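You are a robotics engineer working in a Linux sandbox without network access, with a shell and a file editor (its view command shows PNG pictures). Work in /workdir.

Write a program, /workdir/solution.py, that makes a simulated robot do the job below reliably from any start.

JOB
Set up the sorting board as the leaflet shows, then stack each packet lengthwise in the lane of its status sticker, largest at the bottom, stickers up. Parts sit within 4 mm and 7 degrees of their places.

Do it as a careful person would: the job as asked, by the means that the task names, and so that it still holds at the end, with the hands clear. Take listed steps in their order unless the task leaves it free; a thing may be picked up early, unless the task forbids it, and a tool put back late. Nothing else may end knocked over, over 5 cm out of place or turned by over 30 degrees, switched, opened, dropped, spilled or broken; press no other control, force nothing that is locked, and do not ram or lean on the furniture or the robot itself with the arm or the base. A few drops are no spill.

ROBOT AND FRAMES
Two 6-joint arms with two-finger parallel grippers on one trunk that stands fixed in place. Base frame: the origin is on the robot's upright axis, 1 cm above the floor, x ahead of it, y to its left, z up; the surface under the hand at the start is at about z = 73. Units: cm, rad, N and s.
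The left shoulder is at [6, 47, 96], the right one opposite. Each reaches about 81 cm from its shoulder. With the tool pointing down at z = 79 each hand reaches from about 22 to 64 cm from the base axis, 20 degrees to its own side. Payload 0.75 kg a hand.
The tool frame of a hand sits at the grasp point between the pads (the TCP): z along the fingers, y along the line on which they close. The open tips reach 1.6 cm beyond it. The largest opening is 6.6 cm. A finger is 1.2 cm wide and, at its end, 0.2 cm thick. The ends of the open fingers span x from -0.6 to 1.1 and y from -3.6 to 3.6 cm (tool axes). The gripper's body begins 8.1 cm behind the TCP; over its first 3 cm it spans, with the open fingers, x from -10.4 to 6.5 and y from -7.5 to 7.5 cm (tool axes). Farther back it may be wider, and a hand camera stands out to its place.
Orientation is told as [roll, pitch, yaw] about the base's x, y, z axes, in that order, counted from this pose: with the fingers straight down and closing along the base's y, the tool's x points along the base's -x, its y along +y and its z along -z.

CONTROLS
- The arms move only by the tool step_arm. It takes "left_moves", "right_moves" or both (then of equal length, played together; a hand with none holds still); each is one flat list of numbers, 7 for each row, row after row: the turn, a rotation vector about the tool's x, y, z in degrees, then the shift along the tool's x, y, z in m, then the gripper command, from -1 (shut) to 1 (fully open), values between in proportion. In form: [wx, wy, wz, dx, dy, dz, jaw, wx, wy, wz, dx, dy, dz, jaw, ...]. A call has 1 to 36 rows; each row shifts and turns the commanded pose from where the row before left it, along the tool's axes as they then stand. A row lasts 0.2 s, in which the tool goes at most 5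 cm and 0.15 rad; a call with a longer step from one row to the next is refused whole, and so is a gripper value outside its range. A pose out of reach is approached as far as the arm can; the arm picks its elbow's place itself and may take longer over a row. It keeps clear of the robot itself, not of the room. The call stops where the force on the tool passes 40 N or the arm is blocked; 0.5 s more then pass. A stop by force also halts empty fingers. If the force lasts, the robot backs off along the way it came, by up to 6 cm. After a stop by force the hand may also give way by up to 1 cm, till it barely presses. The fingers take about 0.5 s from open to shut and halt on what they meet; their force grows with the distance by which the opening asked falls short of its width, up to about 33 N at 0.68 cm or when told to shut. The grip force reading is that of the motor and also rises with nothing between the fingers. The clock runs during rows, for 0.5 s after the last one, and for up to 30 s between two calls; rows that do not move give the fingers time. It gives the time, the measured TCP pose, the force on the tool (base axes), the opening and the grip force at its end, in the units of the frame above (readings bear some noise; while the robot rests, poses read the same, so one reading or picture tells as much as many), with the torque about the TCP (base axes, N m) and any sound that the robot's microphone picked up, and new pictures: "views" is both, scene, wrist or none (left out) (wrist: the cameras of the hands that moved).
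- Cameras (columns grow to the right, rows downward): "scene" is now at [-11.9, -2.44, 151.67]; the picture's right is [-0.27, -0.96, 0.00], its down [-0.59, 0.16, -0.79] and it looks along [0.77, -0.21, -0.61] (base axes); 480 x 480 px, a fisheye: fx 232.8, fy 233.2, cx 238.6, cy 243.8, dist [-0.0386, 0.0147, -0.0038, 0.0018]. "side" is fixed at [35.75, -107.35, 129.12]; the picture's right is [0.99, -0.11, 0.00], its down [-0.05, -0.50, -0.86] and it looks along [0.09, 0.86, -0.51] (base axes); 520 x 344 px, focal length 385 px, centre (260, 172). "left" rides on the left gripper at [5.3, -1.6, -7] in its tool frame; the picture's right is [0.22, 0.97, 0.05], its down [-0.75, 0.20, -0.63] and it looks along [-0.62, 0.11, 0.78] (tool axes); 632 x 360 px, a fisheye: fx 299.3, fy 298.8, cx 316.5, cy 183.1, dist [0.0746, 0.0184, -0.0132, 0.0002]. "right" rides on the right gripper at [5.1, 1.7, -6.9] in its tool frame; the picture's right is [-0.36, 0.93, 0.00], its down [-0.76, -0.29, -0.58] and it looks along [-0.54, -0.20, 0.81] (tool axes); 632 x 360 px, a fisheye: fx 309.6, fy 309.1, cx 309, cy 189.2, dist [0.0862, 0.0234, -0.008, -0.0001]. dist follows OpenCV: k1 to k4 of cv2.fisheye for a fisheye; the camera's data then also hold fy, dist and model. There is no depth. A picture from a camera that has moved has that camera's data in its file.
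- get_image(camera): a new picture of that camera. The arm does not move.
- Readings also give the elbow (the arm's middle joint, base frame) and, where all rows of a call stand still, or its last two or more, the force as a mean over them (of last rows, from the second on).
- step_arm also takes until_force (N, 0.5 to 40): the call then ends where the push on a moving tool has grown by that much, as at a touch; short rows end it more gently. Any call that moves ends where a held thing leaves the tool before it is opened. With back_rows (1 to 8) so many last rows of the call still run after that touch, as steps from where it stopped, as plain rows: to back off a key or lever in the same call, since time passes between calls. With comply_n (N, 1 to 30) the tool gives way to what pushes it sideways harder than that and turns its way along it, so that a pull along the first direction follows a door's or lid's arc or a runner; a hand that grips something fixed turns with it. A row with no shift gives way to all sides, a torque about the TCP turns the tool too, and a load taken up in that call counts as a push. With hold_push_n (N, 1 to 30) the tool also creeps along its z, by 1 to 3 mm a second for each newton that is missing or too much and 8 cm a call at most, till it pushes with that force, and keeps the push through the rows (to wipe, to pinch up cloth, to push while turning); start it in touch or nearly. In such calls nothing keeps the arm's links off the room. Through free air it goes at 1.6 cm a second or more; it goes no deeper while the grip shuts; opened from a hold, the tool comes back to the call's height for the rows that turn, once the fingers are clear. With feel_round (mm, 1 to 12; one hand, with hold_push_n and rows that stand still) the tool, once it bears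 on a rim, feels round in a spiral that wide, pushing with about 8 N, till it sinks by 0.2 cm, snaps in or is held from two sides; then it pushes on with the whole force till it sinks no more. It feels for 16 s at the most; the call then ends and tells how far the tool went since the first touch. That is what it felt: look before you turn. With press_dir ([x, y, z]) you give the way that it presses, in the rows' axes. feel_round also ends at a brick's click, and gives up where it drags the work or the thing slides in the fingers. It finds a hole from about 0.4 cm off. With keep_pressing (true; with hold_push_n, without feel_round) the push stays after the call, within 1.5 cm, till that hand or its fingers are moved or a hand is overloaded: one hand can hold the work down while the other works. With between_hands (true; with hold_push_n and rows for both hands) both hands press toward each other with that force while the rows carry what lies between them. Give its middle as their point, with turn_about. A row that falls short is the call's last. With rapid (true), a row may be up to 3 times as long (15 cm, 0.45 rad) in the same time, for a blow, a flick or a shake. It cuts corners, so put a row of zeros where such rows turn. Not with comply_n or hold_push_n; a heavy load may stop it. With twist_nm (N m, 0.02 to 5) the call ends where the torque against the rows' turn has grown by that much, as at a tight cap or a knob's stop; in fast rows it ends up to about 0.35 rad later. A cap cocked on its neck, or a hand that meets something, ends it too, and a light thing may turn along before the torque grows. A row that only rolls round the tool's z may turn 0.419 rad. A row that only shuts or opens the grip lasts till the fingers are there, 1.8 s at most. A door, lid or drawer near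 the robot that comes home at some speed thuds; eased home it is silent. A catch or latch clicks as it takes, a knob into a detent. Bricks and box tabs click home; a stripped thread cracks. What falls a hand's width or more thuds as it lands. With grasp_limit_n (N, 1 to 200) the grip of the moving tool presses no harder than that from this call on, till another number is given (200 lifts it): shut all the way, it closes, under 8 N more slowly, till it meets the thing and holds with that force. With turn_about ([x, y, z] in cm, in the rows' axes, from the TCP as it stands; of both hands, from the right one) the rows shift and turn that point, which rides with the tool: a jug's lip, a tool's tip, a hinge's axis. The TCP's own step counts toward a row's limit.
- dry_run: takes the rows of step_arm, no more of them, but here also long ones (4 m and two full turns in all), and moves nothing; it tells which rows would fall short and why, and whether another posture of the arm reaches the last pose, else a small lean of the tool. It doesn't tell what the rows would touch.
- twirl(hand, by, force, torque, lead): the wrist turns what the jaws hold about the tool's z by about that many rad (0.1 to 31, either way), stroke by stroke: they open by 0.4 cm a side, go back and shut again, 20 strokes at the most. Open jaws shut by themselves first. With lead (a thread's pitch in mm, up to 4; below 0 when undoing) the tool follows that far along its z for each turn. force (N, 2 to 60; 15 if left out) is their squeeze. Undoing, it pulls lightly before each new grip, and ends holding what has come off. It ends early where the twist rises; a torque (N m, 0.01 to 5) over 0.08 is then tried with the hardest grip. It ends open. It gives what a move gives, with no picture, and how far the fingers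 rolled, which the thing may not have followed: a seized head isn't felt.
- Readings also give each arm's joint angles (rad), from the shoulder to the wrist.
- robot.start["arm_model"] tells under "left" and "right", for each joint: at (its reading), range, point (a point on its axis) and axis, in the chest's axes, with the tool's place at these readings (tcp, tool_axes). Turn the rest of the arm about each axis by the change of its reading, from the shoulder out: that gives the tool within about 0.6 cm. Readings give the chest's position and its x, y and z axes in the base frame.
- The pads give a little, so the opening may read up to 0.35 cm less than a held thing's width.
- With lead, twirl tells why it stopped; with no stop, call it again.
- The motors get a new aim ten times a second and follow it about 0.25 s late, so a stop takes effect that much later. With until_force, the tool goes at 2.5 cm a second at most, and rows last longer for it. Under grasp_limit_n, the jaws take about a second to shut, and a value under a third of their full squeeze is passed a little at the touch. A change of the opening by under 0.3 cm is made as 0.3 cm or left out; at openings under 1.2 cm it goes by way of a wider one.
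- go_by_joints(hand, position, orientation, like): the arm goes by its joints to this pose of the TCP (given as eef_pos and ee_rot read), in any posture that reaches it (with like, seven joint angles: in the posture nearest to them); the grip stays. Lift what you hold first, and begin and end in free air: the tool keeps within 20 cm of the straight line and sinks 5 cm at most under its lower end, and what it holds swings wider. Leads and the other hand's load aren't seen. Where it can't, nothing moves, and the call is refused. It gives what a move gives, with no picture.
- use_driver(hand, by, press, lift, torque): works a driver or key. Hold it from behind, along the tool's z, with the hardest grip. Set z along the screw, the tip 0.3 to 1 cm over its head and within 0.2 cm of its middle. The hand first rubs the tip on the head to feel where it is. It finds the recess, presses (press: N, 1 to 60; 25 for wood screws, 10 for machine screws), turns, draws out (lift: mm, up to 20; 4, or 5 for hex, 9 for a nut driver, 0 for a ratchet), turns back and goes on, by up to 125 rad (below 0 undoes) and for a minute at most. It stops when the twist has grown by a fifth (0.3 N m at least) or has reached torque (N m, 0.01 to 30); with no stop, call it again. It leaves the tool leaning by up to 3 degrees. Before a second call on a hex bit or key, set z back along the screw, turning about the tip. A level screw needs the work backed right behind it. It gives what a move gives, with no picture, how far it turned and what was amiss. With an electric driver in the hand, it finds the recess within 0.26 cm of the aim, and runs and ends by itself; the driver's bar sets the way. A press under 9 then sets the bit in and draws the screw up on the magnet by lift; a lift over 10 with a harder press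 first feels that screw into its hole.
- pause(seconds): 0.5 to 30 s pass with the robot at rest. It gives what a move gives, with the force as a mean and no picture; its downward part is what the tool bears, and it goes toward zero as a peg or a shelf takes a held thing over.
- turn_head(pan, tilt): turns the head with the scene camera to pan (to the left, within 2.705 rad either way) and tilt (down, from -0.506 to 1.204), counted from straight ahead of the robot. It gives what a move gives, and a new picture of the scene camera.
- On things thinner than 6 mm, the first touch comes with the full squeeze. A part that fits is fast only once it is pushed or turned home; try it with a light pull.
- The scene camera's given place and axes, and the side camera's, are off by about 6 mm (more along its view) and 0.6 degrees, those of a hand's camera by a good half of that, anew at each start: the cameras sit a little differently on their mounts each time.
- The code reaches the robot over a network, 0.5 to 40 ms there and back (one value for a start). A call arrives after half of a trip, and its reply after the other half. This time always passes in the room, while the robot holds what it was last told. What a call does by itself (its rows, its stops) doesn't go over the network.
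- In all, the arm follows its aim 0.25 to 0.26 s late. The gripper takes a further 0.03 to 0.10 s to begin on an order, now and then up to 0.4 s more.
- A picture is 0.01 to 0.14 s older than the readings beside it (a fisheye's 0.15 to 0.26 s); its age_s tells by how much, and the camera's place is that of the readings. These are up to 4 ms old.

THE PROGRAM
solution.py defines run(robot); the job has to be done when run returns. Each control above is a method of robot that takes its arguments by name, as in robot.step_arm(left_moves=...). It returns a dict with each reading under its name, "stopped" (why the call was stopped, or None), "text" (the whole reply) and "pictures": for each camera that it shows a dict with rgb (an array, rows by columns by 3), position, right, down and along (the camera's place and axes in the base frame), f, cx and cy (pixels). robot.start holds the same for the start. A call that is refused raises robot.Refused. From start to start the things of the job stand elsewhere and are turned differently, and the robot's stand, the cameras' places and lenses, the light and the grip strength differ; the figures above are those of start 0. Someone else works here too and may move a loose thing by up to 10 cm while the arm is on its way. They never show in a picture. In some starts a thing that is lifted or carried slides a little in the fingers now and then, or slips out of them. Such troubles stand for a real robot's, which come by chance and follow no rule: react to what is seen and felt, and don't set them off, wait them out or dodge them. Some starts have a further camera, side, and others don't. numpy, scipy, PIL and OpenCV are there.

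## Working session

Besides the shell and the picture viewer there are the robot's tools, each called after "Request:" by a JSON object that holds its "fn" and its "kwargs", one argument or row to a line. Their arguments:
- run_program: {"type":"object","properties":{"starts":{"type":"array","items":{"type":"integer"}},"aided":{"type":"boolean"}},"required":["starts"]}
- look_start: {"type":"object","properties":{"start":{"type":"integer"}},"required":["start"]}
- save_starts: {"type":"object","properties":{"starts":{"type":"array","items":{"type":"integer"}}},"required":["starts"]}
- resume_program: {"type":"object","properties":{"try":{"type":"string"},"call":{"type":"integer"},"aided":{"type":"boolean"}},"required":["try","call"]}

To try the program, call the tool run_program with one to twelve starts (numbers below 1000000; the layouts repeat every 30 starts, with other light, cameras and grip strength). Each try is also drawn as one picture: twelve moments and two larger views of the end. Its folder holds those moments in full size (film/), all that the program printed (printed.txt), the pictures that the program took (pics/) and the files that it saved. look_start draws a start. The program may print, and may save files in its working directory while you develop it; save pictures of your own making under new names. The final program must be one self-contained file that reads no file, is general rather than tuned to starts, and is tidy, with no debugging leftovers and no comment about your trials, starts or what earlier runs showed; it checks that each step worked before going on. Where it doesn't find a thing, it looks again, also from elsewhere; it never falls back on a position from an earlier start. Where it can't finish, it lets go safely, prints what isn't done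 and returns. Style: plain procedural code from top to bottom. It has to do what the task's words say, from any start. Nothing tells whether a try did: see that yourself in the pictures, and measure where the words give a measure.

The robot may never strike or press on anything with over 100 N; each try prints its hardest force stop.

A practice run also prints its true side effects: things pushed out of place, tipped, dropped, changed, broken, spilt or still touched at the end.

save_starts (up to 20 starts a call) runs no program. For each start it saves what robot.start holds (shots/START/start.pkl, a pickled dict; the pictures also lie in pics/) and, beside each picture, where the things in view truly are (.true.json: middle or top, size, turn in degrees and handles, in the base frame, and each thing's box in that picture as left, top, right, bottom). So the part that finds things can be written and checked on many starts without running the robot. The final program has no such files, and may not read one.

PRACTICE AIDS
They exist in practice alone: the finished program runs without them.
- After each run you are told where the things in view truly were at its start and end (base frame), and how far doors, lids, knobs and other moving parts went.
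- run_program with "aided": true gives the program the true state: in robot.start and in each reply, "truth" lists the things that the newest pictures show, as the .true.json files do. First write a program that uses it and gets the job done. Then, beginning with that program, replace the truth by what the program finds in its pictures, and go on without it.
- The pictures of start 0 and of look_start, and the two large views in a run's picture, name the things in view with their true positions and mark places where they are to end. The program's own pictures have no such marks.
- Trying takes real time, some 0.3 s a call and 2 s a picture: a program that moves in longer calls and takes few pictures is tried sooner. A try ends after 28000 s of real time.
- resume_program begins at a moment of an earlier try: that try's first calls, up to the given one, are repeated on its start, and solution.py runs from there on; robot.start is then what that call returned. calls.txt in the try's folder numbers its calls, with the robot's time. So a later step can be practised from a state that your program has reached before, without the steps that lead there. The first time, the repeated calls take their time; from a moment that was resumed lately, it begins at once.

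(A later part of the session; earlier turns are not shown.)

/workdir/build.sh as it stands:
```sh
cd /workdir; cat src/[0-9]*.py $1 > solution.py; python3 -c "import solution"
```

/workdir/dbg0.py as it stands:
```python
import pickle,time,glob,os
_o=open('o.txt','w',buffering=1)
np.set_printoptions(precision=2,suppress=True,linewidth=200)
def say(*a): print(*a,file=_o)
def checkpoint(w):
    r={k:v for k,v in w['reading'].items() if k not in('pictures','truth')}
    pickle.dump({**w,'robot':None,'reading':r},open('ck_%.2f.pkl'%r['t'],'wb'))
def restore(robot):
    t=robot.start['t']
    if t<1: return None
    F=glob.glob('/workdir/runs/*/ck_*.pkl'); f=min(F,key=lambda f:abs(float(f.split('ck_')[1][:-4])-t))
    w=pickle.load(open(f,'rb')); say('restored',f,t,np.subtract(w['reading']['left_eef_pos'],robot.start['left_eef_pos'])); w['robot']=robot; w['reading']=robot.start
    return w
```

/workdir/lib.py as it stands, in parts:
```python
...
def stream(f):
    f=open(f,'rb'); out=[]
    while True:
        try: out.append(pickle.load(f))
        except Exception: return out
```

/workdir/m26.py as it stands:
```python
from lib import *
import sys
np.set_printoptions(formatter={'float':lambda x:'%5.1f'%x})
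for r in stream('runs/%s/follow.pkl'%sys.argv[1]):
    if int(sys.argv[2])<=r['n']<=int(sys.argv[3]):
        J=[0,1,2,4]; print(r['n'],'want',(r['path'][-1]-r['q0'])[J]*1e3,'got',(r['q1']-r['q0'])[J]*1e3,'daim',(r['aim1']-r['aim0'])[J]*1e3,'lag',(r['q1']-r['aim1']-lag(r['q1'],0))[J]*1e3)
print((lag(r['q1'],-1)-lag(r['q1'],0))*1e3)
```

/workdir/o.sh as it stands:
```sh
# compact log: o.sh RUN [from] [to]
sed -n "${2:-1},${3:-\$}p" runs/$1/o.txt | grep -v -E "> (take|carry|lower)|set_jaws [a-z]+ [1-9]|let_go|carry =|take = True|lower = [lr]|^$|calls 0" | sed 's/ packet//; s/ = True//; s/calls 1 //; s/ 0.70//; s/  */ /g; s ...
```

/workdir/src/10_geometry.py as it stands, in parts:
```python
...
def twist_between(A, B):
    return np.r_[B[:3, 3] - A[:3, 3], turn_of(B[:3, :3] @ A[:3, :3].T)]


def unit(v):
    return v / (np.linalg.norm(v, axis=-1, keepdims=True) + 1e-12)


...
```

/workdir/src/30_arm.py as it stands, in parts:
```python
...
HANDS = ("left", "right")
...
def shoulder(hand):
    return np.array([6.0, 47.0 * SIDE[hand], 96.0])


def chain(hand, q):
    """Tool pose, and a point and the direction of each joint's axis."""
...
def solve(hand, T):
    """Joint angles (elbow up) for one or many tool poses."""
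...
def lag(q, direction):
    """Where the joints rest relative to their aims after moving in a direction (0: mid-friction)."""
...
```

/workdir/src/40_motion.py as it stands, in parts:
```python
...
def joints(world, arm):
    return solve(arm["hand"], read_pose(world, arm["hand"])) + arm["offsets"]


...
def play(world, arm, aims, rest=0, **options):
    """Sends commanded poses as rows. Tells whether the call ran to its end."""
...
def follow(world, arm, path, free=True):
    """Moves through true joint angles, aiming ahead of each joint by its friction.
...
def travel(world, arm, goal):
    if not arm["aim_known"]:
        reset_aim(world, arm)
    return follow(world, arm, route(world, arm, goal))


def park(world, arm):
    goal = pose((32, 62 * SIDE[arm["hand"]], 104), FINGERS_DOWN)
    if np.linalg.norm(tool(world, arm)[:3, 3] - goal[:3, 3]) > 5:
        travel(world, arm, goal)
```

View /workdir/v/a.png

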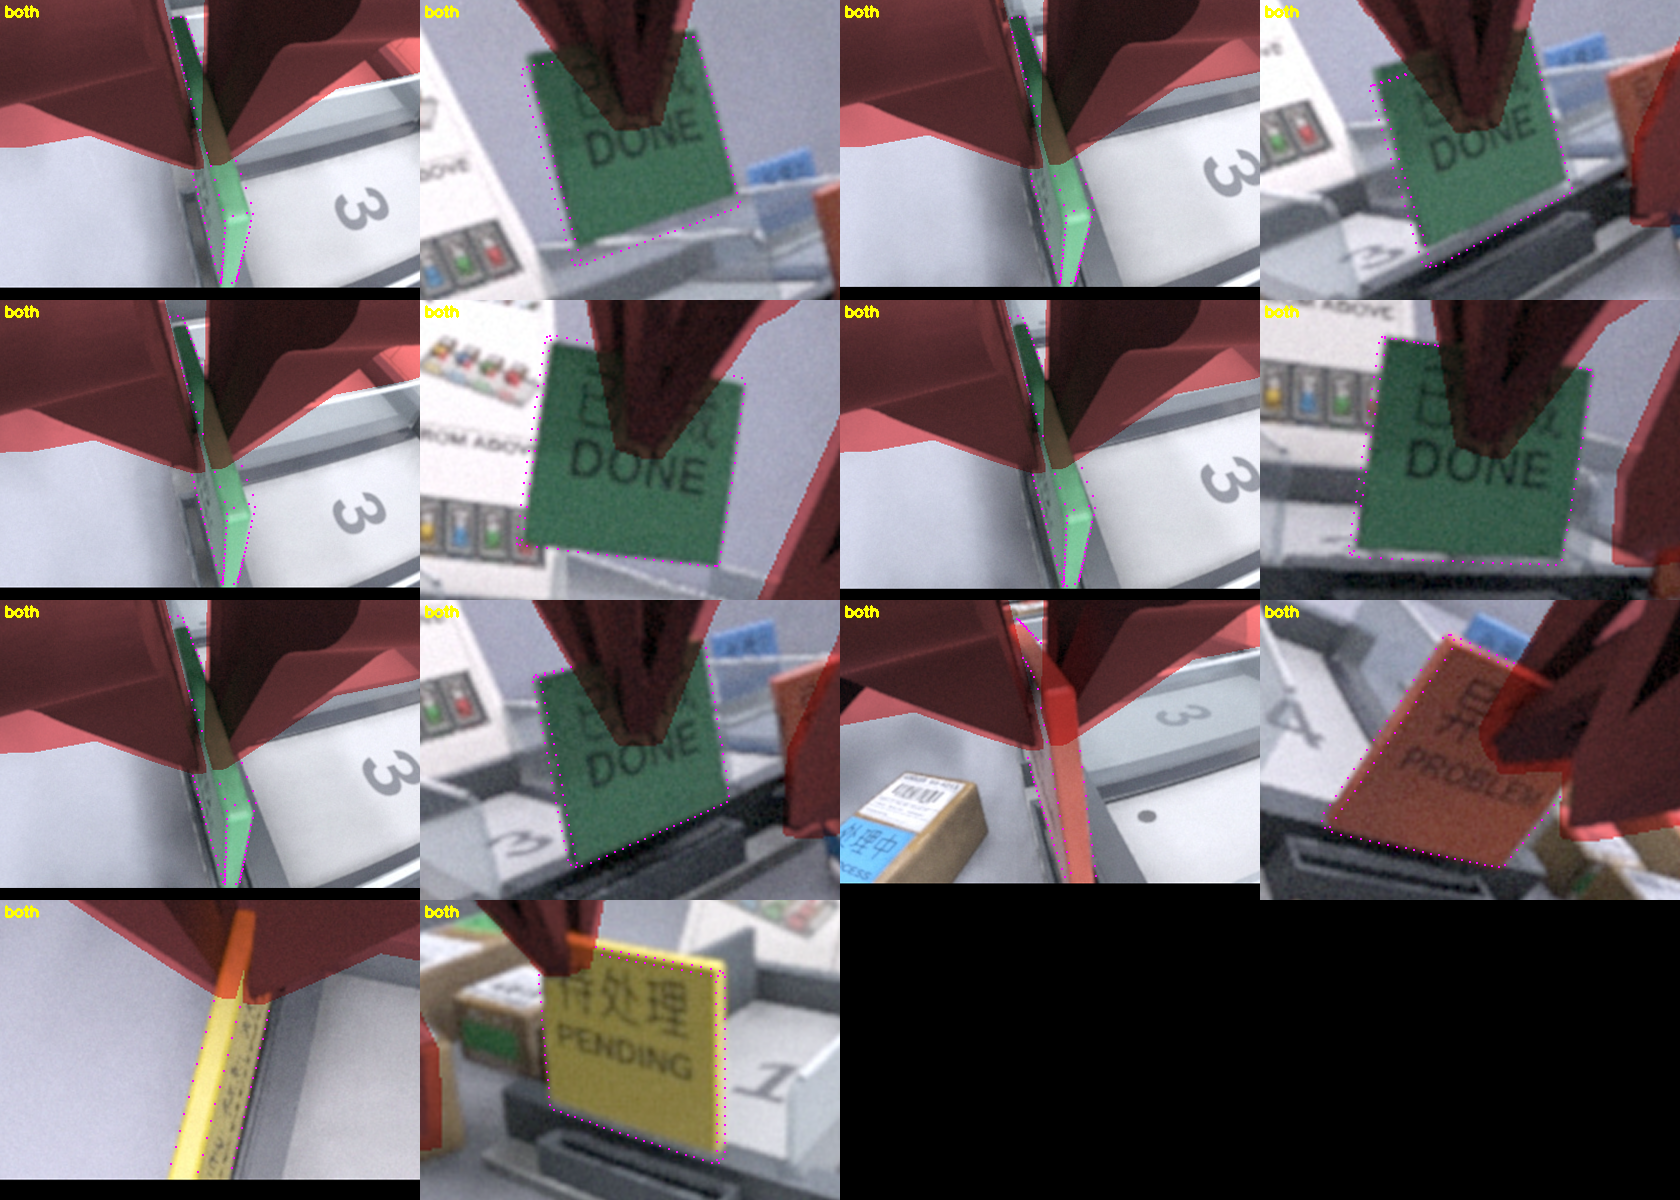

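```bash
cd /workdir && cat > m30.py <<'E'
from lib import *
import sys
np.set_printoptions(formatter={'float':lambda x:'%5.1f'%x})
def jac(h,q):
    T,P,A=chain(h,q); return np.r_[np.cross(A,T[:3,3]-P).T,A.T]
def series(run,h):
    R=[r for r in stream('runs/%s/follow.pkl'%run) if r['hand']==h]
    for r in R:
        P=np.r_[[r['q0']],r['path']]; d=np.zeros(6); amt=np.zeros(6)
        for j in range(6):
            # distance travelled since last reversal
            x=P[:,j]; s=0
            for k in range(len(x)-1,0,-1):
                dd=x[k]-x[k-1]
                if abs(s)>1e-4 and dd*s<-1e-9: break
                s+=dd
            amt[j]=s
        r['amt']=amt; r['d']=np.sign(amt); r['J']=jac(h,r['q1'])
        r['e']=(r['q1']-r['aim1']-lag(r['q1'],r['d']))*1e3
        r['e0']=(r['q1']-r['aim1']-lag(r['q1'],0))*1e3
        r['tau']=r['J'].T@np.r_[np.array(r['F'])/100,r['M']]
    return R
if __name__=='__main__':
  for r in series(sys.argv[1],sys.argv[2]):
    if int(sys.argv[3])<=r['n']<=int(sys.argv[4]):
        print('%3d %2d'%(r['n'],len(r['path'])),''.join('+' if a>.004 else '-' if a<-.004 else '.' for a in r['amt']),r['e'],(r['J']@r['e'])[:3]/100,'tau',r['tau'],r['held'][:4] if r['held']!='None' else '','' if r['free'] else 'C')
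E
python3 m30.py 014_start3 right 60 300
```

```text
 86  7 ++-++- [  1.0  -1.1   4.4   0.2  -4.0  -1.6] [ -0.0   0.5  -0.9] tau [  0.0   0.5   2.4  -0.1   1.3   0.0]  
 88 21 +-.--- [  1.5   5.0  -9.0  -3.1   1.3   3.7] [  1.9  -0.2   0.6] tau [ -0.4   1.2   0.6  -0.1  -0.1   0.0]  
 90  7 +-+--+ [ -1.7   7.1  -6.1   6.1   1.7  -7.0] [  1.4   0.3  -1.2] tau [  0.0  -0.3  -2.9  -0.3  -1.6  -0.0]  
 92  8 ++-+++ [  4.8   5.6  -3.3  -1.9   5.9   5.3] [ -0.3   1.8  -1.7] tau [ -0.4   0.3   2.4   0.0   1.7  -0.0]  
 94  7 +-+-++ [  5.0   8.2  -5.7  -0.3   4.1   2.8] [  0.9   2.0  -1.2] tau [  0.4   0.0  -2.3  -0.2  -1.7  -0.0]  
 96  5 --++++ [ -5.9   4.0   0.4   6.5  -1.9  -9.8] [  0.6  -0.2  -1.4] tau [  0.4  -0.0  -2.2  -0.0  -1.5  -0.0]  
 98 14 -+-+++ [ -1.7   3.9  -3.2  -4.1   1.3   1.4] [  1.0  -1.5  -1.3] tau [  1.1   1.9   3.7  -0.2   2.7  -0.0]  
100  8 +-+-++ [  1.9   5.3  -2.6  -0.2   0.8   3.7] [  0.1   1.0  -1.9] tau [ -0.7  -0.1  -2.4  -0.1  -2.4  -0.0]  
102 18 -+-+-+ [ -1.1   6.3  -5.0   1.3  -2.0   2.2] [  1.3  -0.6  -1.8] tau [  0.2   1.3   3.0  -0.2   2.3  -0.0]  
104 15 +-+-+- [  1.2   4.4  -3.1   2.2   1.4   2.2] [  0.7   0.9  -0.6] tau [ -0.1  -0.0  -2.5   0.0  -1.8   0.0]  
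106 22 ++-+-+ [  3.0   3.7  -0.8  -0.4  -7.8  -1.5] [  1.6   1.7  -1.5] tau [ -0.0  -0.1   0.8  -0.1   0.9  -0.0]  
108 17 +-+--- [  0.6   4.8  -3.1  -1.5  -2.5   2.9] [  1.0   1.0  -1.4] tau [ -0.7   0.3  -2.2  -0.1  -2.1   0.1]  
110 12 +++--+ [  2.2   5.3  -0.1  -3.7  -5.5   1.0] [ -0.0   0.6  -2.4] tau [ -0.5  -1.5  -1.4  -0.1  -0.3   0.0]  
112  5 -+++-- [ -0.1   2.9  -2.4  -0.6  -0.5   1.2] [  0.5   0.3  -0.7] tau [  0.0  -2.0  -1.7   0.1  -0.3   0.0]  
114  5 .+++-- [ -2.1   6.8 -10.0   5.0   3.9  -0.3] [  1.6   1.2  -0.7] tau [ -0.0  -1.3  -0.9   0.0  -0.1   0.0]  
116  9 .---++ [  5.3   6.9  -2.1   2.5  -1.4  -6.3] [ -2.0   2.1  -2.6] tau [ -0.2   2.3   1.1  -0.1  -0.1   0.0] divi 
118 60 -+---- [ -1.2   9.6  -8.5  -2.4   0.8   5.7] [  1.3  -0.7  -3.0] tau [ -0.7   1.2   3.1  -0.1   2.7  -0.0] divi 
123  5 .++--. [  2.2  11.7  -0.6  -0.8  -1.7   6.2] [ -1.6   0.5  -6.8] tau [  0.1  -1.2  -1.2  -0.0  -0.5  -0.0] divi 
124  1 ...-.. [  0.4   7.1  -6.9   1.2   1.5  -5.8] [  0.3   0.6  -2.1] tau [  0.3   2.4   1.1   0.2  -0.2   0.0] divi 
127  2 -+++-. [  1.3   9.1   2.8  -1.2   4.1  -1.7] [ -2.9  -0.8  -6.4] tau [  0.3   1.4   2.7   0.1   2.0  -0.1] divi 
128  1 ....-. [  0.2   8.4 -15.5   2.1   3.9   5.8] [  1.8   1.4  -0.2] tau [  0.6   1.0  -1.2   0.1  -1.6  -0.0] divi 
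129  1 ....+. [ -0.3  25.3 -25.0  -2.5  20.6  -3.6] [ -0.7  -1.2  -7.8] tau [  0.0   1.9   3.9   0.1   2.8   0.0] divi 
130  1 ...... [  0.1  14.2 -40.5   0.0  25.0  -5.8] [  3.4   1.5   3.7] tau [  0.4   1.0  -0.9   0.1  -1.3  -0.0] divi 
131  1 ..+.+. [  0.5  23.3 -18.7   1.0  15.4  -0.1] [ -1.6  -0.3  -8.4] tau [  0.3  -1.0  -1.5   0.0  -0.9  -0.1] divi 
132  1 ....-. [  1.7  13.8 -29.4  -0.4  12.3   0.2] [  2.8   2.2   0.7] tau [  0.6   1.2  -0.9   0.1  -1.4  -0.0] divi 
133  1 ....-. [ -4.9  11.0 -24.7   0.8   0.7  -2.8] [  5.5  -0.5   1.2] tau [  0.3  -0.3  -3.6  -0.1  -3.4  -0.0] divi 
134  1 ....+. [ -1.4  10.0 -15.3  -2.1  15.3   1.2] [  0.2  -1.4  -1.5] tau [ -0.1   0.0  -2.8  -0.1  -2.7  -0.0] divi 
135  8 .+++-. [ -0.6   8.1  -2.2   0.6   3.0   1.7] [ -1.1  -0.8  -4.3] tau [ -0.4   0.2   1.7  -0.1   1.5   0.0] divi C
139  9 .--.+- [ -1.1   5.7  -7.1   5.8   5.5  -3.7] [ -0.1   0.4  -1.3] tau [ -0.0   2.6   1.3  -0.0  -0.0   0.0]  
145 21 ++-+-+ [ -0.6  12.4 -22.9  -4.0   9.0   3.1] [  1.8   1.4  -0.4] tau [  0.7  -0.1   1.5  -0.1   1.6  -0.1]  
147  6 .+++-- [  0.8   7.2  -1.4  -3.9   1.3   4.3] [ -0.9  -0.7  -4.6] tau [  0.5  -0.2   0.9  -0.0   1.0  -0.0]  
149  5 .+++-- [  0.8   9.0  -6.6  -4.9   9.2   6.9] [ -1.6  -0.7  -4.4] tau [  0.5  -0.7   0.5   0.0   0.8  -0.0]  
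151  9 .---++ [ -0.3   8.9  -9.7 -15.0   5.7  13.0] [  1.2  -1.1  -3.6] tau [ -0.7   3.1   1.1  -0.3  -0.5   0.0] divi 
152 27 -++--+ [ -5.5   6.4   6.1   4.1   0.6   1.8] [ -0.3  -4.3  -6.7] tau [ -1.2  -0.8   0.5  -0.2   0.9   0.0] divi 
157  4 ++.--+ [ -1.1   4.4  -0.9   2.3  -5.2   1.7] [  0.2   0.2  -2.4] tau [ -0.7  -0.7   0.9   0.1   1.1   0.0] divi 
160  2 .+-++- [ -3.7   0.1   8.0   7.5  -4.5   2.5] [ -0.8  -2.2  -3.3] tau [ -1.0   0.9   2.8   0.2   1.8  -0.0] divi 
161  1 -.-... [ -1.0   7.0  -2.9   2.5   1.8  -2.8] [ -0.2  -0.9  -3.7] tau [ -1.4   0.2   2.7   0.2   2.1   0.1] divi 
162  1 ...... [ -2.1 -36.8  -3.2   0.6   1.9   3.9] [  5.4   2.6  24.7] tau [ -0.7   0.2   1.0   0.1   0.8   0.0] divi 
163  8 .+.--+ [ -1.8   1.2  -8.8   2.1   0.1  -5.7] [  2.2   0.6   2.3] tau [  0.0  -2.3  -0.8  -0.3   0.2  -0.1] divi C
167  9 .--++- [ -2.2   6.4 -10.9  13.3   8.9  -6.3] [  0.4  -0.4  -1.6] tau [ -0.4   2.2   1.2   0.1   0.1  -0.1]  
171 32 --+++- [ -1.9  -1.7   3.5  -3.3  -0.3  -1.0] [ -1.4  -0.7  -0.5] tau [  0.0   0.1  -2.4  -0.1  -1.8   0.0]  
181 30 ++-+-+ [ -0.8   0.2   3.8   2.4  -5.3   3.3] [  0.4  -0.8  -1.1] tau [  0.4  -0.8   1.0  -0.2   1.0  -0.0]  
195  5 -+--++ [ -4.4  -2.0  10.1   1.6  -4.3  -0.5] [  0.8  -2.6  -2.1] tau [  1.7   1.1   3.3  -0.1   3.0  -0.0]  
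212 15 +-++-- [ -3.2   1.4   2.5  -0.9   1.1   5.9] [  0.8  -1.8  -1.9] tau [ -1.1   1.2  -1.9   0.1  -1.3  -0.0]  
214  6 .+++-- [ -0.8   2.2   2.5   5.2   1.0   0.1] [ -0.5  -0.9  -1.9] tau [ -0.3  -2.1  -1.6   0.2  -0.2  -0.0]  
215  1 ...... [ -4.4 -39.8   4.2   4.5   9.6 -10.7] [  3.4   2.8  22.4] tau [  0.7  -1.6  -0.7   0.1   0.2  -0.0]  
217  4 ++-+-- [ -2.8   2.9  -2.8  -4.3   7.5   4.1] [  0.2  -0.5  -1.0] tau [  0.1  -1.4   1.1  -0.2   0.8  -0.0]  
219  9 .-.-++ [  2.5   5.7   2.2  -0.3   3.7  -2.3] [ -2.9  -0.3  -4.4] tau [ -0.1   3.7   2.5  -0.3   0.2   0.1] divi 
221 42 -+---+ [ -5.4   5.2 -16.8   4.5   3.8   1.6] [  3.7  -0.9   2.3] tau [  0.1  -1.6  -0.9  -0.2  -0.0   0.0] divi 
225  5 .++--+ [ -0.4   5.1   1.0   6.4  -0.7   2.1] [ -1.0  -0.6  -4.4] tau [  0.6  -1.9  -1.3  -0.2  -0.3   0.0] divi 
226  1 ...... [ -1.4 -39.8  -6.5   4.8   8.1  -1.4] [  4.3   3.4  28.2] tau [ -0.9   0.9   2.2   0.3   1.7  -0.1] divi 
227  1 ..--.. [ -0.7 -38.7  -6.6   9.5   4.0   0.5] [  3.5   4.5  27.2] tau [ -1.3   1.1   2.1   0.4   1.8   0.1] divi 
230  1 .+-.+. [ -0.8   4.9  -1.8   6.5   4.4  -1.1] [ -0.6  -1.3  -3.4] tau [ -1.8   0.2   2.0   0.2   2.0   0.0] divi 
231  8 .+---+ [ -2.0   6.8  -6.2   4.5   2.0  -0.8] [  0.6  -1.0  -2.8] tau [ -1.5  -0.1   2.5   0.3   2.6  -0.0] divi C
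235  9 .--++- [  4.8   1.6  -7.8  -0.6  -4.1   8.2] [ -1.1   4.4   2.2] tau [  1.9   0.8  -2.0  -0.1  -2.8  -0.0]  
240 37 --+++- [ -1.5   2.0  -2.0   0.1   7.4   1.2] [ -1.0   0.0  -0.0] tau [  0.3   0.4  -2.0   0.1  -1.5   0.0]  
250 32 ++---+ [ -1.5   3.6  -5.5   8.7  -0.4  -4.8] [  0.6   0.8  -0.6] tau [ -0.8   0.2   2.1   0.4   1.1   0.1]  
270 13 -+-++- [ -4.6   7.2  -8.0   0.0   7.1   3.1] [  1.7  -2.0  -2.2] tau [  1.6   0.0   2.1  -0.0   2.2  -0.0]  
272  5 .+++-- [  0.2   2.5   4.0  -1.9  -5.5   5.9] [  0.0  -0.6  -3.0] tau [  0.2  -1.5  -0.4   0.1   0.4  -0.0]  
274  5 .+-+-- [ -6.5  11.0 -21.5  -8.6  12.1  16.4] [  4.2  -2.5  -0.8] tau [  1.1   0.3   2.3  -0.2   2.4  -0.0]  
276  9 .---++ [ -4.3  18.5 -30.8  -8.7  20.9   6.7] [  2.6  -1.7  -2.7] tau [ -0.1   3.3   1.7  -0.4   0.1   0.0] red  
277 17 -+++-- [ -6.4   6.2  -2.7   0.5   3.4  -4.9] [  1.3  -2.7  -2.4] tau [ -0.3  -1.2  -1.2   0.2  -0.2  -0.0] red  
282  6 ++.+-- [ -0.2   4.7 -12.4  -3.6   1.9   4.0] [  2.9   0.8   0.8] tau [ -0.2  -0.8   0.3  -0.1   0.6   0.0] red  
285  2 .+-+-. [ -3.8   3.2 -13.9  -0.9   1.2   7.3] [  4.9  -0.2   2.2] tau [  0.2  -1.4  -0.7   0.2   0.2  -0.0] red  
286  1 ..-... [ -4.0   3.2 -10.9   2.6   2.7   3.0] [  3.8  -0.3   1.7] tau [  1.3  -2.1   0.9   0.2   1.4   0.1] red  
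287  1 ..-... [  2.5   6.7 -13.6  -4.0   8.1   5.5] [  1.0   2.2   0.2] tau [  1.0  -0.6   1.5  -0.0   1.4   0.0] red  
288  1 ..-... [  3.4 -36.2  -6.6  -2.3   5.2   3.7] [  5.5   4.3  20.7] tau [  1.3  -0.3   1.8  -0.2   1.6  -0.0] red  
289  1 ....+. [ -3.7   9.2  -6.3   1.0   2.3  -0.2] [  1.3  -1.2  -2.9] tau [ -0.2   3.1   1.6  -0.5  -0.3  -0.0] red  
290  1 ...... [  3.0  47.9   4.4  -8.5   6.2   4.8] [-10.7  -2.5 -27.0] tau [ -0.5   1.7  -0.5   0.0  -0.9   0.0] red  
291  1 ...... [ -2.4   4.1   7.3  -3.1  -2.8  -0.4] [ -1.8  -2.6  -4.5] tau [  0.2  -0.7   0.2  -0.1   0.4  -0.0] red  
292  1 ...... [ -0.2   3.9   4.6  -3.2   1.9   8.8] [ -2.5  -1.2  -3.6] tau [  0.1  -0.9  -0.5   0.2  -0.0   0.0] red  
293  6 -+-+-- [ -1.7  -2.2  -4.2  -4.7  -2.9   2.2] [  2.7  -0.8   1.9] tau [  1.0  -1.6   1.1  -0.1   1.3  -0.1] red  C
297  9 .---++ [  4.4   5.9  -6.5  -7.1   4.1   4.0] [ -0.8   1.7  -1.7] tau [ -0.1   2.3   1.1  -0.4  -0.3  -0.0]  
```

```bash
cd /workdir && cat > m31.py <<'E'
from m30 import *
np.set_printoptions(formatter={'float':lambda x:'%5.2f'%x})
S=[series(run,h) for run in ('014_start0','014_start3') for h in HANDS]
for R in S:
    for r in R:
        T=chain(r['hand'],r['q1'])[0]; rad=unit((T[:3,3]-shoulder(r['hand']))*[1,1,0]); B=np.array([rad,np.cross(Z,rad),Z])
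        x=r['J']@r['e']; r['x']=np.r_[B@x[:3]/100,B@x[3:]]; r['xb']=np.r_[x[:3]/100,x[3:]]; r['xt']=np.r_[x[:3]@T[:3,:3]/100,x[3:]@T[:3,:3]]
        g=twist_between(chain(r['hand'],r['path'][-1])[0],T); r['g']=np.r_[B@g[:3]*10,B@g[3:]*1e3]
        r['good']=r['free'] and (np.abs(r['amt'])>[.0,.012,.012,.0,.012,.0]).all()
A=[r for R in S for r in R]
for lo,hi in ((.3,.6),(.6,.8),(.8,1.0),(1.0,1.3),(1.3,1.7),(1.7,3)):
    a=[r for r in A if lo<r['q1'][2]<hi and r['good']]; b=[r for r in A if lo<r['q1'][2]<hi and r['free'] and len(r['path'])==1]
    if a: print(lo,hi,len(a),'long resid mean',np.mean([r['x'] for r in a],0),'sd',np.std([r['x'] for r in a],0))
    if b: print('      ',len(b),'small goal err rms',np.sqrt(np.mean([r['g']**2 for r in b],0)))
for key in ('x','xb','xt','e'):
  for l in (1,2,4,8,16):
    d=np.concatenate([(lambda x:x[l:]-x[:-l])(np.array([r[key] for r in R if r['good']])) for R in S]); print(key,l,d.std(0)/2**.5)
print(np.corrcoef(np.array([r['x'] for r in A if r['good']]).T))
print([ (r['n'],round(r['q1'][2],2)) for r in S[3] if not r['free']],[ (r['n'],round(r['q1'][2],2)) for r in S[2] if not r['free']])
E
python3 m31.py; sh o.sh 014_start0 | grep -v -E "confirm|set_jaws" | head -120
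```

```text
0.3 0.6 10 long resid mean [-0.66  0.47 -2.48  0.95  2.29  1.49] sd [ 1.24  1.67  3.87  2.78  7.49  4.14]
       3 small goal err rms [ 1.32  0.41  2.36  1.47  6.06  0.98]
0.6 0.8 40 long resid mean [ 0.04 -0.45 -2.02  2.01  4.11 -0.34] sd [ 0.97  1.98  1.74  3.33  5.13  4.82]
       33 small goal err rms [ 1.27  0.55  1.92  2.44  5.76  2.51]
0.8 1.0 29 long resid mean [ 0.13 -0.02 -2.15  0.43  1.83 -0.56] sd [ 1.27  1.66  2.10  3.34  5.91  2.81]
       29 small goal err rms [ 1.66  0.65  2.16  1.71  7.70  2.75]
1.0 1.3 24 long resid mean [-0.08 -0.48 -1.71  0.83  2.01  0.60] sd [ 1.13  1.38  1.52  3.59  3.69  3.66]
       18 small goal err rms [ 0.88  0.89  0.93  2.40  4.32  2.24]
1.3 1.7 33 long resid mean [ 0.19  0.13 -1.14  1.10  2.05  0.31] sd [ 0.91  1.32  0.92  2.79  2.73  3.61]
       8 small goal err rms [ 1.01  0.63  1.25  2.93  4.10  4.56]
1.7 3 47 long resid mean [ 0.26 -0.16 -0.62  0.32  1.11  0.18] sd [ 0.83  1.08  0.98  3.38  4.18  2.89]
x 1 [ 0.91  1.41  1.79  2.91  4.95  3.49]
x 2 [ 0.86  1.36  1.72  3.01  4.57  3.24]
x 4 [ 0.89  1.32  1.75  2.63  4.79  3.41]
x 8 [ 0.93  1.38  1.72  2.85  4.67  3.60]
x 16 [ 0.98  1.39  1.71  3.18  4.34  3.25]
xb 1 [ 1.08  1.23  1.79  3.09  4.48  3.49]
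xb 2 [ 1.01  1.25  1.72  3.24  4.09  3.24]
xb 4 [ 1.06  1.22  1.75  3.18  4.47  3.41]
xb 8 [ 1.12  1.21  1.72  3.23  4.20  3.60]
xb 16 [ 1.07  1.33  1.71  3.28  4.13  3.25]
xt 1 [ 1.51  1.43  1.48  4.05  3.78  3.74]
xt 2 [ 1.70  1.52  1.45  4.18  4.25  3.38]
xt 4 [ 1.68  1.49  1.49  4.72  4.03  3.51]
xt 8 [ 1.57  1.34  1.47  4.11  3.86  3.90]
xt 16 [ 1.84  1.38  1.50  4.30  4.36  3.56]
e 1 [ 2.52  4.20  6.72  5.24  5.10  5.80]
e 2 [ 2.42  4.44  6.98  5.29  5.29  6.02]
e 4 [ 2.50  4.61  7.34  5.11  5.15  5.96]
e 8 [ 2.60  4.72  7.53  5.47  5.20  5.77]
e 16 [ 2.67  4.94  8.64  4.68  6.17  5.12]
[[ 1.00 -0.02  0.57 -0.25 -0.52  0.05]
 [-0.02  1.00 -0.07  0.24  0.06  0.54]
 [ 0.57 -0.07  1.00 -0.18 -0.71  0.04]
 [-0.25  0.24 -0.18  1.00  0.11 -0.02]
 [-0.52  0.06 -0.71  0.11  1.00 -0.03]
 [ 0.05  0.54  0.04 -0.02 -0.03  1.00]]
[(135, np.float64(0.89)), (163, np.float64(1.06)), (231, np.float64(0.81)), (293, np.float64(1.54)), (357, np.float64(0.76)), (377, np.float64(0.77)), (391, np.float64(0.79))] [(190, np.float64(0.77)), (202, np.float64(0.6)), (260, np.float64(0.81)), (322, np.float64(1.15))]
98 stock True k 0.980 [56.11 -13.11 73.9 ] 6.5 ('yellow', 'blue', 'green', 'red') missing []
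98 PLAN divider 4 move(r[l0 tip[0. 0. 2.9] r0 c0.0] -> r[l0 tip[0. 0. 2.9] r0 c0.0] at [58.3 -32.6 73.9] yaw -84 last True c0.1)
100 fit0 divider 4 v1 sup 0.72 paint 0.85 n 184 mm [0.3 0.5 -0.2] deg [0.2 -0.5 0. ]
101 glide right mm [1.2 0. -0.1] deg 0.6 F [1. 2. 4.]
102 fit1 divider 4 v1 sup 0.56 paint 0.85 n 168 mm [0.2 -0.1 0.2] deg [0. -0.2 -0.1]
103 glide right mm [-0.4 0.2 0.3] deg 0.1 F [3. 1. 3.]
108 go_to_see left divider 4 
110 fit2 divider 4 v2 sup 0.50 paint 0.85 n 248 mm [1.1 0.1 -1.2] deg [0.7 0.7 -0.3]
111 glide right mm [0.4 1.8 -0.3] deg 0.3 F [4. 2. 1.]
115 settle right calls 4 mm [-1.3 -0.3 -0.7] deg 0.5 F [-1. 0. -5.]
117 fit3 divider 4 v2 sup 0.47 paint 0.85 n 260 mm [0.9 0.1 0.7] deg [-0.1 -0.4 -0.1]
118 glide right mm [-0.2 0.8 0.3] deg 0.4 F [-12. -3. 0.]
125 settle right calls 7 mm [0.3 -1. -0.8] deg 0.6 F [-7. -2. 0.]
126 glide right 0.30 False mm [1.2 0.1 1.1] deg 0.2 F [1. 0. 2.]
128 fit4 divider 4 v2 sup 0.51 paint 0.85 n 238 mm [-0.6 -0. 0.6] deg [-0.6 0.1 -0.2]
133 fit5 divider 4 v2 sup 0.61 paint 0.85 n 396 mm [0.2 -0.1 0.5] deg [0.1 0. 0.2]
133 PLAN divider 3 move(r[l0 tip[0. 0. 2.9] r0 c0.0] -> r[l0 tip[0. 0. 2.9] r0 c0.0] at [57.2 -22.8 73.9] yaw -84 last True c0.1)
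137 fit6 divider 3 v1 sup 0.77 paint 0.85 n 190 mm [-1. -0.6 0.5] deg [0. 0.7 -0.1]
138 glide right mm [1. 0.5 1.5] deg 0.6 F [2. 2. 3.]
139 fit7 divider 3 v1 sup 0.60 paint 0.85 n 172 mm [0.2 0.2 0.3] deg [0.1 0.1 0. ]
140 glide right mm [-0.5 -0.2 0.6] deg 0.3 F [1. 1. 3.]
145 go_to_see left divider 3 
147 fit8 divider 3 v2 sup 0.54 paint 0.85 n 245 mm [2.2 0.3 -1.5] deg [0.9 0. -0.3]
148 glide right mm [-2.1 -0.4 -3.5] deg 0.8 F [-5. -2. 2.]
152 settle right calls 4 mm [-0.2 0.5 0.9] deg 0.3 F [-0. -0. -5.]
154 fit9 divider 3 v2 sup 0.48 paint 0.85 n 259 mm [-0.4 -0.1 0.4] deg [0.1 -1.1 0. ]
155 glide right mm [1.3 -0. -0.4] deg 0.3 F [-16. -9. 0.]
162 settle right = False calls 7 mm [2.8 1.1 3.3] deg 0.7 F [13. 5. -3.]
162 lower = None 
163 plan_carry right = move(r[l-1 tip[-0. -0.1 3.1] r0 c0.0] -> r[l-1 tip[-0. -0.1 3.1] r0 c0.0] at [57.2 -22.8 73.9] yaw -84 last True c0.0) 
165 go_to_see left divider 3 
167 fit10 divider 3 v2 sup 0.51 paint 0.85 n 233 mm [1.2 0.2 0.6] deg [-0.1 0.3 -0. ]
168 glide right mm [2.2 -0.5 4.5] deg 0.3 F [3. 1. 3.]
172 settle right calls 4 mm [1.3 0.5 1. ] deg 0.3 F [3. 2. 0.]
174 fit11 divider 3 v2 sup 0.45 paint 0.85 n 252 mm [0.2 -0.1 0.3] deg [0.2 -0.7 -0.2]
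175 glide right mm [1.5 0.7 2.9] deg 0.6 F [-1. -0. 2.]
177 settle right calls 2 mm [-0.3 -0.1 -1.5] deg 0.2 F [-3. -2. -4.]
178 glide right 0.30 False mm [1.8 -0.3 11.5] deg 0.6 F [3. 1. 14.]
180 fit12 divider 3 v2 sup 0.59 paint 0.85 n 249 mm [-5.6 -0.8 1.8] deg [-2. 7.5 0.4]
180 lower = None 
181 plan_carry right = move(r[l6 tip[-0. -0. 2.8] r0 c0.0] -> r[l6 tip[-0. -0. 2.8] r0 c0.0] at [57.2 -22.8 73.9] yaw -84 last True c0.0) 
183 go_to_see left divider 3 
185 fit13 divider 3 v2 sup 0.61 paint 0.85 n 259 mm [-1.1 -0.1 0.4] deg [-0. 0.2 -0.2]
186 glide right mm [-0.2 -0. 2.8] deg 0.3 F [3. 1. 2.]
188 fit14 divider 3 v2 sup 0.58 paint 0.85 n 274 mm [0.8 0.1 -0.1] deg [-0. -0.2 0.2]
189 glide right mm [0.4 0.5 2.7] deg 0.4 F [4. 1. 2.]
192 settle right calls 3 mm [0.2 0.1 1.3] deg 0.3 F [15. 7. -4.]
193 glide right 0.30 False mm [-0.6 -0.8 3.5] deg 0.3 F [2. 4. 5.]
195 fit15 divider 3 v2 sup 0.54 paint 0.85 n 264 mm [0. -0.1 -1. ] deg [-0.1 0.2 0.2]
200 fit16 divider 3 v2 sup 0.62 paint 0.85 n 397 mm [-0.1 -1. -0.1] deg [0.1 -0.1 -0. ]
200 PLAN divider 1 move(r[l-7 tip[0. 0. 2.9] r0 c0.0] -> r[l-7 tip[0. 0. 2.9] r0 c0.0] at [56.1 -13.1 73.9] yaw 96 last True c0.1)
204 fit17 divider 1 v1 sup 0.79 paint 0.85 n 179 mm [0.2 0. 0.3] deg [-0.1 -0.3 -0.3]
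205 glide right mm [0.2 0.2 1.5] deg 0.3 F [1. 2. 4.]
206 fit18 divider 1 v1 sup 0.61 paint 0.85 n 167 mm [-0.2 0.3 0.4] deg [-0.1 -0.1 -0.1]
207 glide right mm [0.1 -0.8 1.2] deg 0.2 F [-0. -1. 3.]
212 go_to_see left divider 1 
214 fit19 divider 1 v2 sup 0.44 paint 0.85 n 257 mm [-0.1 -0.2 0.3] deg [-0.2 0.6 -0.3]
215 glide right mm [0.2 1.1 -0.6] deg 0.3 F [5. 2. 2.]
217 fit20 divider 1 v2 sup 0.62 paint 0.85 n 274 mm [0.3 0.1 1.2] deg [0.1 -1.1 0. ]
218 glide right mm [-0.4 -0.6 0.1] deg 0.3 F [-15. -10. 0.]
225 settle right calls 7 mm [-0.2 -1. 0.4] deg 0.4 F [14. 10. -3.]
226 glide right 0.30 False mm [0.3 1.1 12.2] deg 0.6 F [-13. -9. 10.]
228 fit21 divider 1 v2 sup 0.57 paint 0.85 n 283 mm [2. -0.8 0.4] deg [-1.9 -4.6 0.9]
228 lower = None 
229 plan_carry right = move(r[l-3 tip[-0. 0. 2.8] r0 c0.0] -> r[l-3 tip[-0. 0. 2.8] r0 c0.2] at [56.1 -13.1 73.9] yaw 96 last True c0.2) 
231 go_to_see left divider 1 
233 fit22 divider 1 v2 sup 0.53 paint 0.85 n 266 mm [1. 1.4 -2.2] deg [1.5 -0.4 -1. ]
233 lower = None 
ABORT trouble
END large yellow 0 seat mm [-194.7 -606.9 -6.8] deg 27.7
END large blue 0 seat mm [-177. 334.8 -7.9] deg 3.2
END large green 0 seat mm [-174.1 506. -8.8] deg 1.4
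END large red 0 seat mm [-160.3 402.2 -7.8] deg 23.9
END medium yellow 0 seat mm [4.8 235.7 -48.6] deg 166.9
END medium green 0 seat mm [-178.9 -222.9 -50. ] deg 160.8
END medium red 0 seat mm [-193. -218.9 -53. ] deg 6.0
END small yellow 0 seat mm [-7.7 124.8 -82.3] deg 7.5
END small blue 0 seat mm [-12. -336.8 -52.3] deg 53.0
END small green 0 seat mm [-14.6 -345.1 -85.5] deg 131.5
END small red 0 seat mm [-47.7 588.3 -94.6] deg 170.4
END yellow sign 0 seat mm [192.9 -451.2 -3.8] deg 0.1
END blue sign 0 seat mm [173.4 -457.5 -3.9] deg 0.4
END green sign 0 seat mm [192.5 452.2 -5.9] deg 0.6
END red sign 0 seat mm [191.7 465.1 -3. ] deg 1.1
END divider 1 1 unknown
END divider 2 0 seat mm [-227.4 12.7 -8.6] deg 76.9
END divider 3 1 seat mm [-0.3 -1.1 -0.1] deg 0.1
END divider 4 1 seat mm [0.2 -0.2 0.5] deg 0.3
233 real 482 cpu 32
```

```bash
cd /workdir && python3 m26.py 014_start3 123 135; python3 m26.py 014_start3 348 357;  python3 m26.py 014_start3 365 377; python3 m26.py 014_start0 155 162
```

```text
123 want [  3.7  31.0  35.6 -66.5] got [  3.6  34.6  42.6 -69.0] daim [  7.3  32.4  50.0 -66.5] lag [ -1.3 -11.7  -8.2   2.3]
124 want [  1.7  -1.4  -3.1  -3.8] got [ -0.1  -2.3  -5.4  -1.6] daim [  1.6 -44.5 -14.2  -4.8] lag [ -3.1  30.5   0.7   5.5]
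127 want [ -4.2  10.2   4.4 -14.2] got [ -0.9   9.2  11.4 -11.2] daim [ -8.8  54.1  16.8 -13.8] lag [  4.8 -14.3  -4.7   8.1]
128 want [ -1.8  -0.8  -2.4  -7.2] got [ -1.5   0.7 -13.0  -6.3] daim [ -0.5 -45.6  -9.8  -6.1] lag [  3.7  31.8  -7.9   7.9]
129 want [ -1.2   1.0   3.4   6.1] got [ -1.6  16.4 -18.0  25.9] daim [ -1.2  46.4   6.6  17.2] lag [  3.2   1.8 -32.5  16.6]
130 want [  0.7  -1.7  -2.8   0.5] got [ -0.6  -0.9 -22.1   4.9] daim [  6.1 -36.9 -21.8   0.5] lag [ -3.4  37.8 -32.9  21.0]
131 want [  1.5   2.5   6.3   9.5] got [  1.7   2.5  15.9   7.2] daim [  1.3  40.5   9.3  16.9] lag [ -3.0  -0.2 -26.3  11.4]
132 want [  0.8  -1.0  -2.8  -5.4] got [  2.0  -1.3   2.1  -2.8] daim [  0.8 -38.9  -2.3  -7.7] lag [ -1.8  37.4 -21.9  16.3]
133 want [ -0.0  -1.5  -2.0  -4.5] got [  0.4  -4.4   3.4 -15.7] daim [ -0.0  -1.5  -1.3  -4.2] lag [ -1.4  34.6 -17.2   4.7]
134 want [ -0.7  -0.2   1.3   4.8] got [ -1.9  -1.3   2.6   7.3] daim [ -5.4  -0.2   8.4   0.7] lag [  2.1  33.5 -22.9  11.3]
135 want [ -1.7  22.6  37.1 -71.7] got [ -1.2   8.5  50.4 -72.0] daim [ -1.9  57.4  37.4 -67.7] lag [  2.9 -15.3  -9.7   7.0]
[  3.5  23.7   7.6   3.2   4.0   3.4]
348 want [ -0.3  19.3  96.0 -111.8] got [  1.1  23.6  75.3 -108.6] daim [ -0.3  18.4  96.2 -115.4] lag [ -4.0  -9.8 -28.5  16.4]
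349 want [  0.8   1.6   9.6   4.8] got [  1.7   4.8   4.4   9.6] daim [  1.4   3.3   1.3  17.1] lag [ -3.7  -8.3 -25.4   8.9]
352 want [ -2.5  -0.9  29.2 -35.9] got [ -2.3   0.4  24.6 -34.6] daim [ -7.4 -43.4  28.4 -43.8] lag [  1.4  35.5 -29.2  18.0]
353 want [ -1.1   0.0   2.1   0.8] got [ -1.3  -1.2   8.5   1.1] daim [ -1.0   0.0   0.2  10.4] lag [  1.1  34.3 -20.9   8.7]
354 want [  0.1  -1.6  -1.0  -4.4] got [ -1.6  -5.2  -4.7 -11.1] daim [  0.1  -2.3  -8.0 -13.3] lag [ -0.7  31.4 -17.6  10.9]
355 want [  1.2   1.9   5.0   6.2] got [ -0.7   2.3   9.7  13.5] daim [  4.4  42.9  10.6  10.7] lag [ -5.7  -9.3 -18.5  13.8]
356 want [  1.1  -0.8  -2.1  -9.7] got [  1.7   3.3 -13.1  -0.3] daim [  0.9 -42.1  -5.1 -10.4] lag [ -4.9  36.0 -26.5  23.9]
357 want [  1.7  22.8  17.7 -41.1] got [  0.8  10.9   3.7 -33.4] daim [  1.8  66.8  14.2 -39.7] lag [ -5.8 -20.0 -36.9  30.2]
[  3.5  23.7   7.6   3.2   4.0   3.4]
365 want [  0.9  34.2  64.5 -88.2] got [ -1.9  29.8  66.4 -98.7] daim [  5.9  77.8  65.9 -105.0] lag [ -8.1 -10.7 -22.6   9.5]
366 want [  0.7   0.8   6.3   3.1] got [  2.0  -0.3   6.4   0.0] daim [ -0.5  -0.9   7.1   5.5] lag [ -5.6 -10.2 -23.2   4.0]
369 want [  0.6  29.0 -24.5  13.6] got [  0.4  23.2  -4.1  12.7] daim [  0.8  28.8 -21.6  13.2] lag [ -6.1 -15.9  -5.7   3.5]
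370 want [  1.8   0.2 -10.3  -7.1] got [  2.5   3.6  -6.6 -11.9] daim [  1.7   0.2  -2.1 -15.9] lag [ -5.2 -12.5 -10.2   7.6]
371 want [  0.1  -0.9  -6.3   5.2] got [  0.5  -1.5  -4.4   8.0] daim [  0.1 -49.7  -5.7  10.6] lag [ -4.8  35.8  -8.8   5.1]
372 want [  1.0  -0.1  -2.6  -1.3] got [  0.3  -3.0  -3.8  -3.1] daim [  1.5  -0.1  -2.3  -5.6] lag [ -5.9  32.9 -10.3   7.5]
373 want [ -1.1   1.3   2.9   1.2] got [ -0.5  -0.2   6.0   6.4] daim [ -6.9  48.0   9.4   4.7] lag [  0.5 -15.2 -13.7   9.3]
374 want [ -0.5   1.3  -1.4  -7.0] got [ -0.0   3.5  -6.7   0.2] daim [ -0.5   1.1  -6.0  -7.3] lag [  0.9 -12.9 -14.3  16.8]
375 want [  0.1   1.2  -1.3  -2.1] got [ -0.6   6.2 -11.0   2.0] daim [  0.1   1.6  -2.1  -1.1] lag [  0.2  -8.2 -23.3  19.9]
376 want [  0.4  -0.1   0.5   3.3] got [ -0.0  -0.2   2.1  -1.9] daim [  0.4  -0.1   0.5  10.8] lag [ -0.3  -8.3 -21.7   7.2]
377 want [ -1.9  21.3  16.1 -34.8] got [ -3.0   1.5   7.8 -28.2] daim [ -2.6  21.9  13.7 -45.1] lag [ -0.7 -28.7 -27.6  24.1]
[  3.5  23.7   7.6   3.2   4.0   3.4]
155 want [ -3.7  32.6 -29.8  10.3] got [ -5.2  34.7 -32.7   7.1] daim [ -3.4  78.2 -30.1  15.2] lag [  1.4 -14.8  -4.1   1.5]
156 want [  1.0  -0.3  -0.0   5.5] got [  0.1   2.4  -5.0   4.6] daim [  4.8  -0.3  -0.0   4.2] lag [ -3.3 -12.1  -9.1   1.9]
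157 want [  0.8  -0.3   0.1   5.2] got [  0.1   3.0  -8.3  16.2] daim [  0.7  -0.3   0.1   5.1] lag [ -3.9  -8.9 -17.5  13.0]
158 want [  0.9   1.3  -1.2  -2.3] got [  1.1   5.7 -13.4   2.0] daim [  0.8   8.0 -15.8  -1.0] lag [ -3.6 -11.3 -15.2  16.0]
159 want [ -0.1   0.5   2.3   4.1] got [  0.1   0.7  -1.5   0.7] daim [ -0.1   0.5   1.1   7.3] lag [ -3.4 -11.0 -17.8   9.5]
160 want [  0.1  -0.1   4.2   2.8] got [  1.1  -1.2  16.9  -8.1] daim [  0.1  -0.1   3.6   2.3] lag [ -2.4 -12.1  -4.5  -0.9]
161 want [  0.0  -2.0  -3.7   2.1] got [  1.5  -1.4  -2.0  11.5] daim [  0.0 -45.9   2.1   0.4] lag [ -1.0  32.4  -8.6  10.1]
162 want [  0.3  -0.2  -5.9  -4.2] got [  0.5  -8.1  -1.8 -16.7] daim [  0.3  -0.2  -5.7  -7.9] lag [ -0.7  24.6  -4.7   1.3]
[  3.5  21.6   7.3   3.2   4.0   3.4]
```

```bash
cd /workdir
cat > dbg6.py <<'E'

def run(robot):
    w=restore(robot); arm=w['arms']['right']; park(w,w['arms']['left']); out=[]
    q0=np.array([0.0,0.1,1.3,-0.2,1.5,0.0]); 
    for name,rows,rest,opt,size in (('1',1,0,{},.012),('1r',1,1,{},.012),('4',4,0,{},.012),('1rrr',1,3,{},.012),('uf',1,0,{'until_force':38},.012),('12',12,0,{},.012)):
        travel(w,arm,chain('right',q0+arm['offsets'])[0])
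        q=solve('right',arm['aim']); d=np.array([1,1,-1,1,1,1.])
        for i in range(34):
            q=q+d*(size if i>1 else .04)
            a=solve('right',arm['aim'])
            ok=play(w,arm,[chain('right',a+(q-a)*(k+1)/rows)[0] for k in range(rows)],rest,**opt)
            out.append(dict(name=name,i=i,aim=q,q=joints(w,arm)-arm['offsets'],d=d,t=w['reading']['t'],ok=ok))
            if i>30:
                w['reading']=robot.pause(seconds=0.5); out[-1]['q2']=joints(w,arm)-arm['offsets']
        say(name,w['reading']['text'])
        pickle.dump(out,open('steps.pkl','wb'))
E
sh build.sh "dbg0.py dbg6.py"; grep -n "^109 \|^110 " runs/014_start3/calls.txt; python3 -c "
from lib import *
for s in (0,.47): print(chain('right',np.array([0.0,0.1,1.3,-0.2,1.5,0.0])+s*np.array([1,1,-1,1,1,1.]))[0])"
```

```text
109:109 293.2 s get_image
110:110 314.9 s step_arm
[[ -0.971   0.034   0.236  49.196]
 [ -0.014   0.98   -0.198 -50.959]
 [ -0.238  -0.196  -0.951 111.346]
 [  0.      0.      0.      1.   ]]
[[ -0.946  -0.054  -0.318  44.903]
 [ -0.095   0.989   0.114 -21.731]
 [  0.309   0.138  -0.941 104.339]
 [  0.      0.      0.      1.   ]]
```

Request:
{"fn": "resume_program", "kwargs": {
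  "try": "014_start3",
  "call": 109
}}

```text
start 3: the program ran to its end; ended at 615 s after 228 calls; force stops 0; side effects: none; picture: runs/015_start3/film.png
truly, at the start (base frame, cm): short lane divider middle [38.4, 9.2, 75.6], turned -4.0 degrees; short lane divider middle [38.4, -12.2, 75.6], turned -2.0 degrees; short lane divider middle [45.4, 7.6, 75.6], turned 1.0 degrees; short lane divider middle [47.0, 44.4, 75.6], turned 97.0 degrees; yellow lane sign middle [72.3, 27.0, 76.5], turned -93.0 degrees; blue lane sign middle [69.9, -33.4, 76.5], turned -91.0 degrees; green lane sign middle [69.6, -43.8, 76.5], turned -91.0 degrees; red lane sign middle [71.5, 37.6, 76.5], turned -91.0 degrees; large done packet middle [62.6, 32.1, 75.3], turned 92.0 degrees; large problem packet middle [47.0, 25.6, 75.5], turned -110.0 degrees; large in process packet middle [44.4, -27.6, 75.4], turned -94.0 degrees; large pending packet middle [42.4, -47.7, 75.2], turned -92.0 degrees; medium pending packet middle [46.3, 37.1, 74.8], turned 103.0 degrees; medium problem packet middle [58.4, 41.3, 75.1], turned 116.0 degrees; medium done packet middle [62.7, 24.8, 74.9], turned 90.0 degrees; small in process packet middle [45.4, -15.1, 74.6], turned -33.0 degrees
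truly, at the end (base frame, cm): short lane divider middle [38.4, 9.2, 75.6], turned -4.0 degrees; short lane divider middle [38.4, -12.2, 75.6], turned -2.0 degrees; short lane divider middle [45.4, 7.6, 75.6], turned 1.0 degrees; short lane divider middle [47.0, 44.4, 75.6], turned 97.0 degrees; yellow lane sign middle [72.3, 27.0, 76.5], turned -93.0 degrees; blue lane sign middle [69.9, -33.4, 76.5], turned -91.0 degrees; green lane sign middle [69.6, -43.8, 76.5], turned -91.0 degrees; red lane sign middle [71.5, 37.6, 76.5], turned -91.0 degrees; large done packet middle [62.6, 32.1, 75.3], turned 92.0 degrees; large problem packet middle [47.0, 25.6, 75.5], turned -110.0 degrees; large in process packet middle [44.4, -27.6, 75.4], turned -94.0 degrees; large pending packet middle [42.4, -47.7, 75.2], turned -92.0 degrees; medium pending packet middle [46.3, 37.1, 74.8], turned 103.0 degrees; medium problem packet middle [58.4, 41.3, 75.1], turned 116.0 degrees; medium done packet middle [62.7, 24.8, 74.9], turned 90.0 degrees; small in process packet middle [45.4, -15.1, 74.6], turned -33.0 degrees
```

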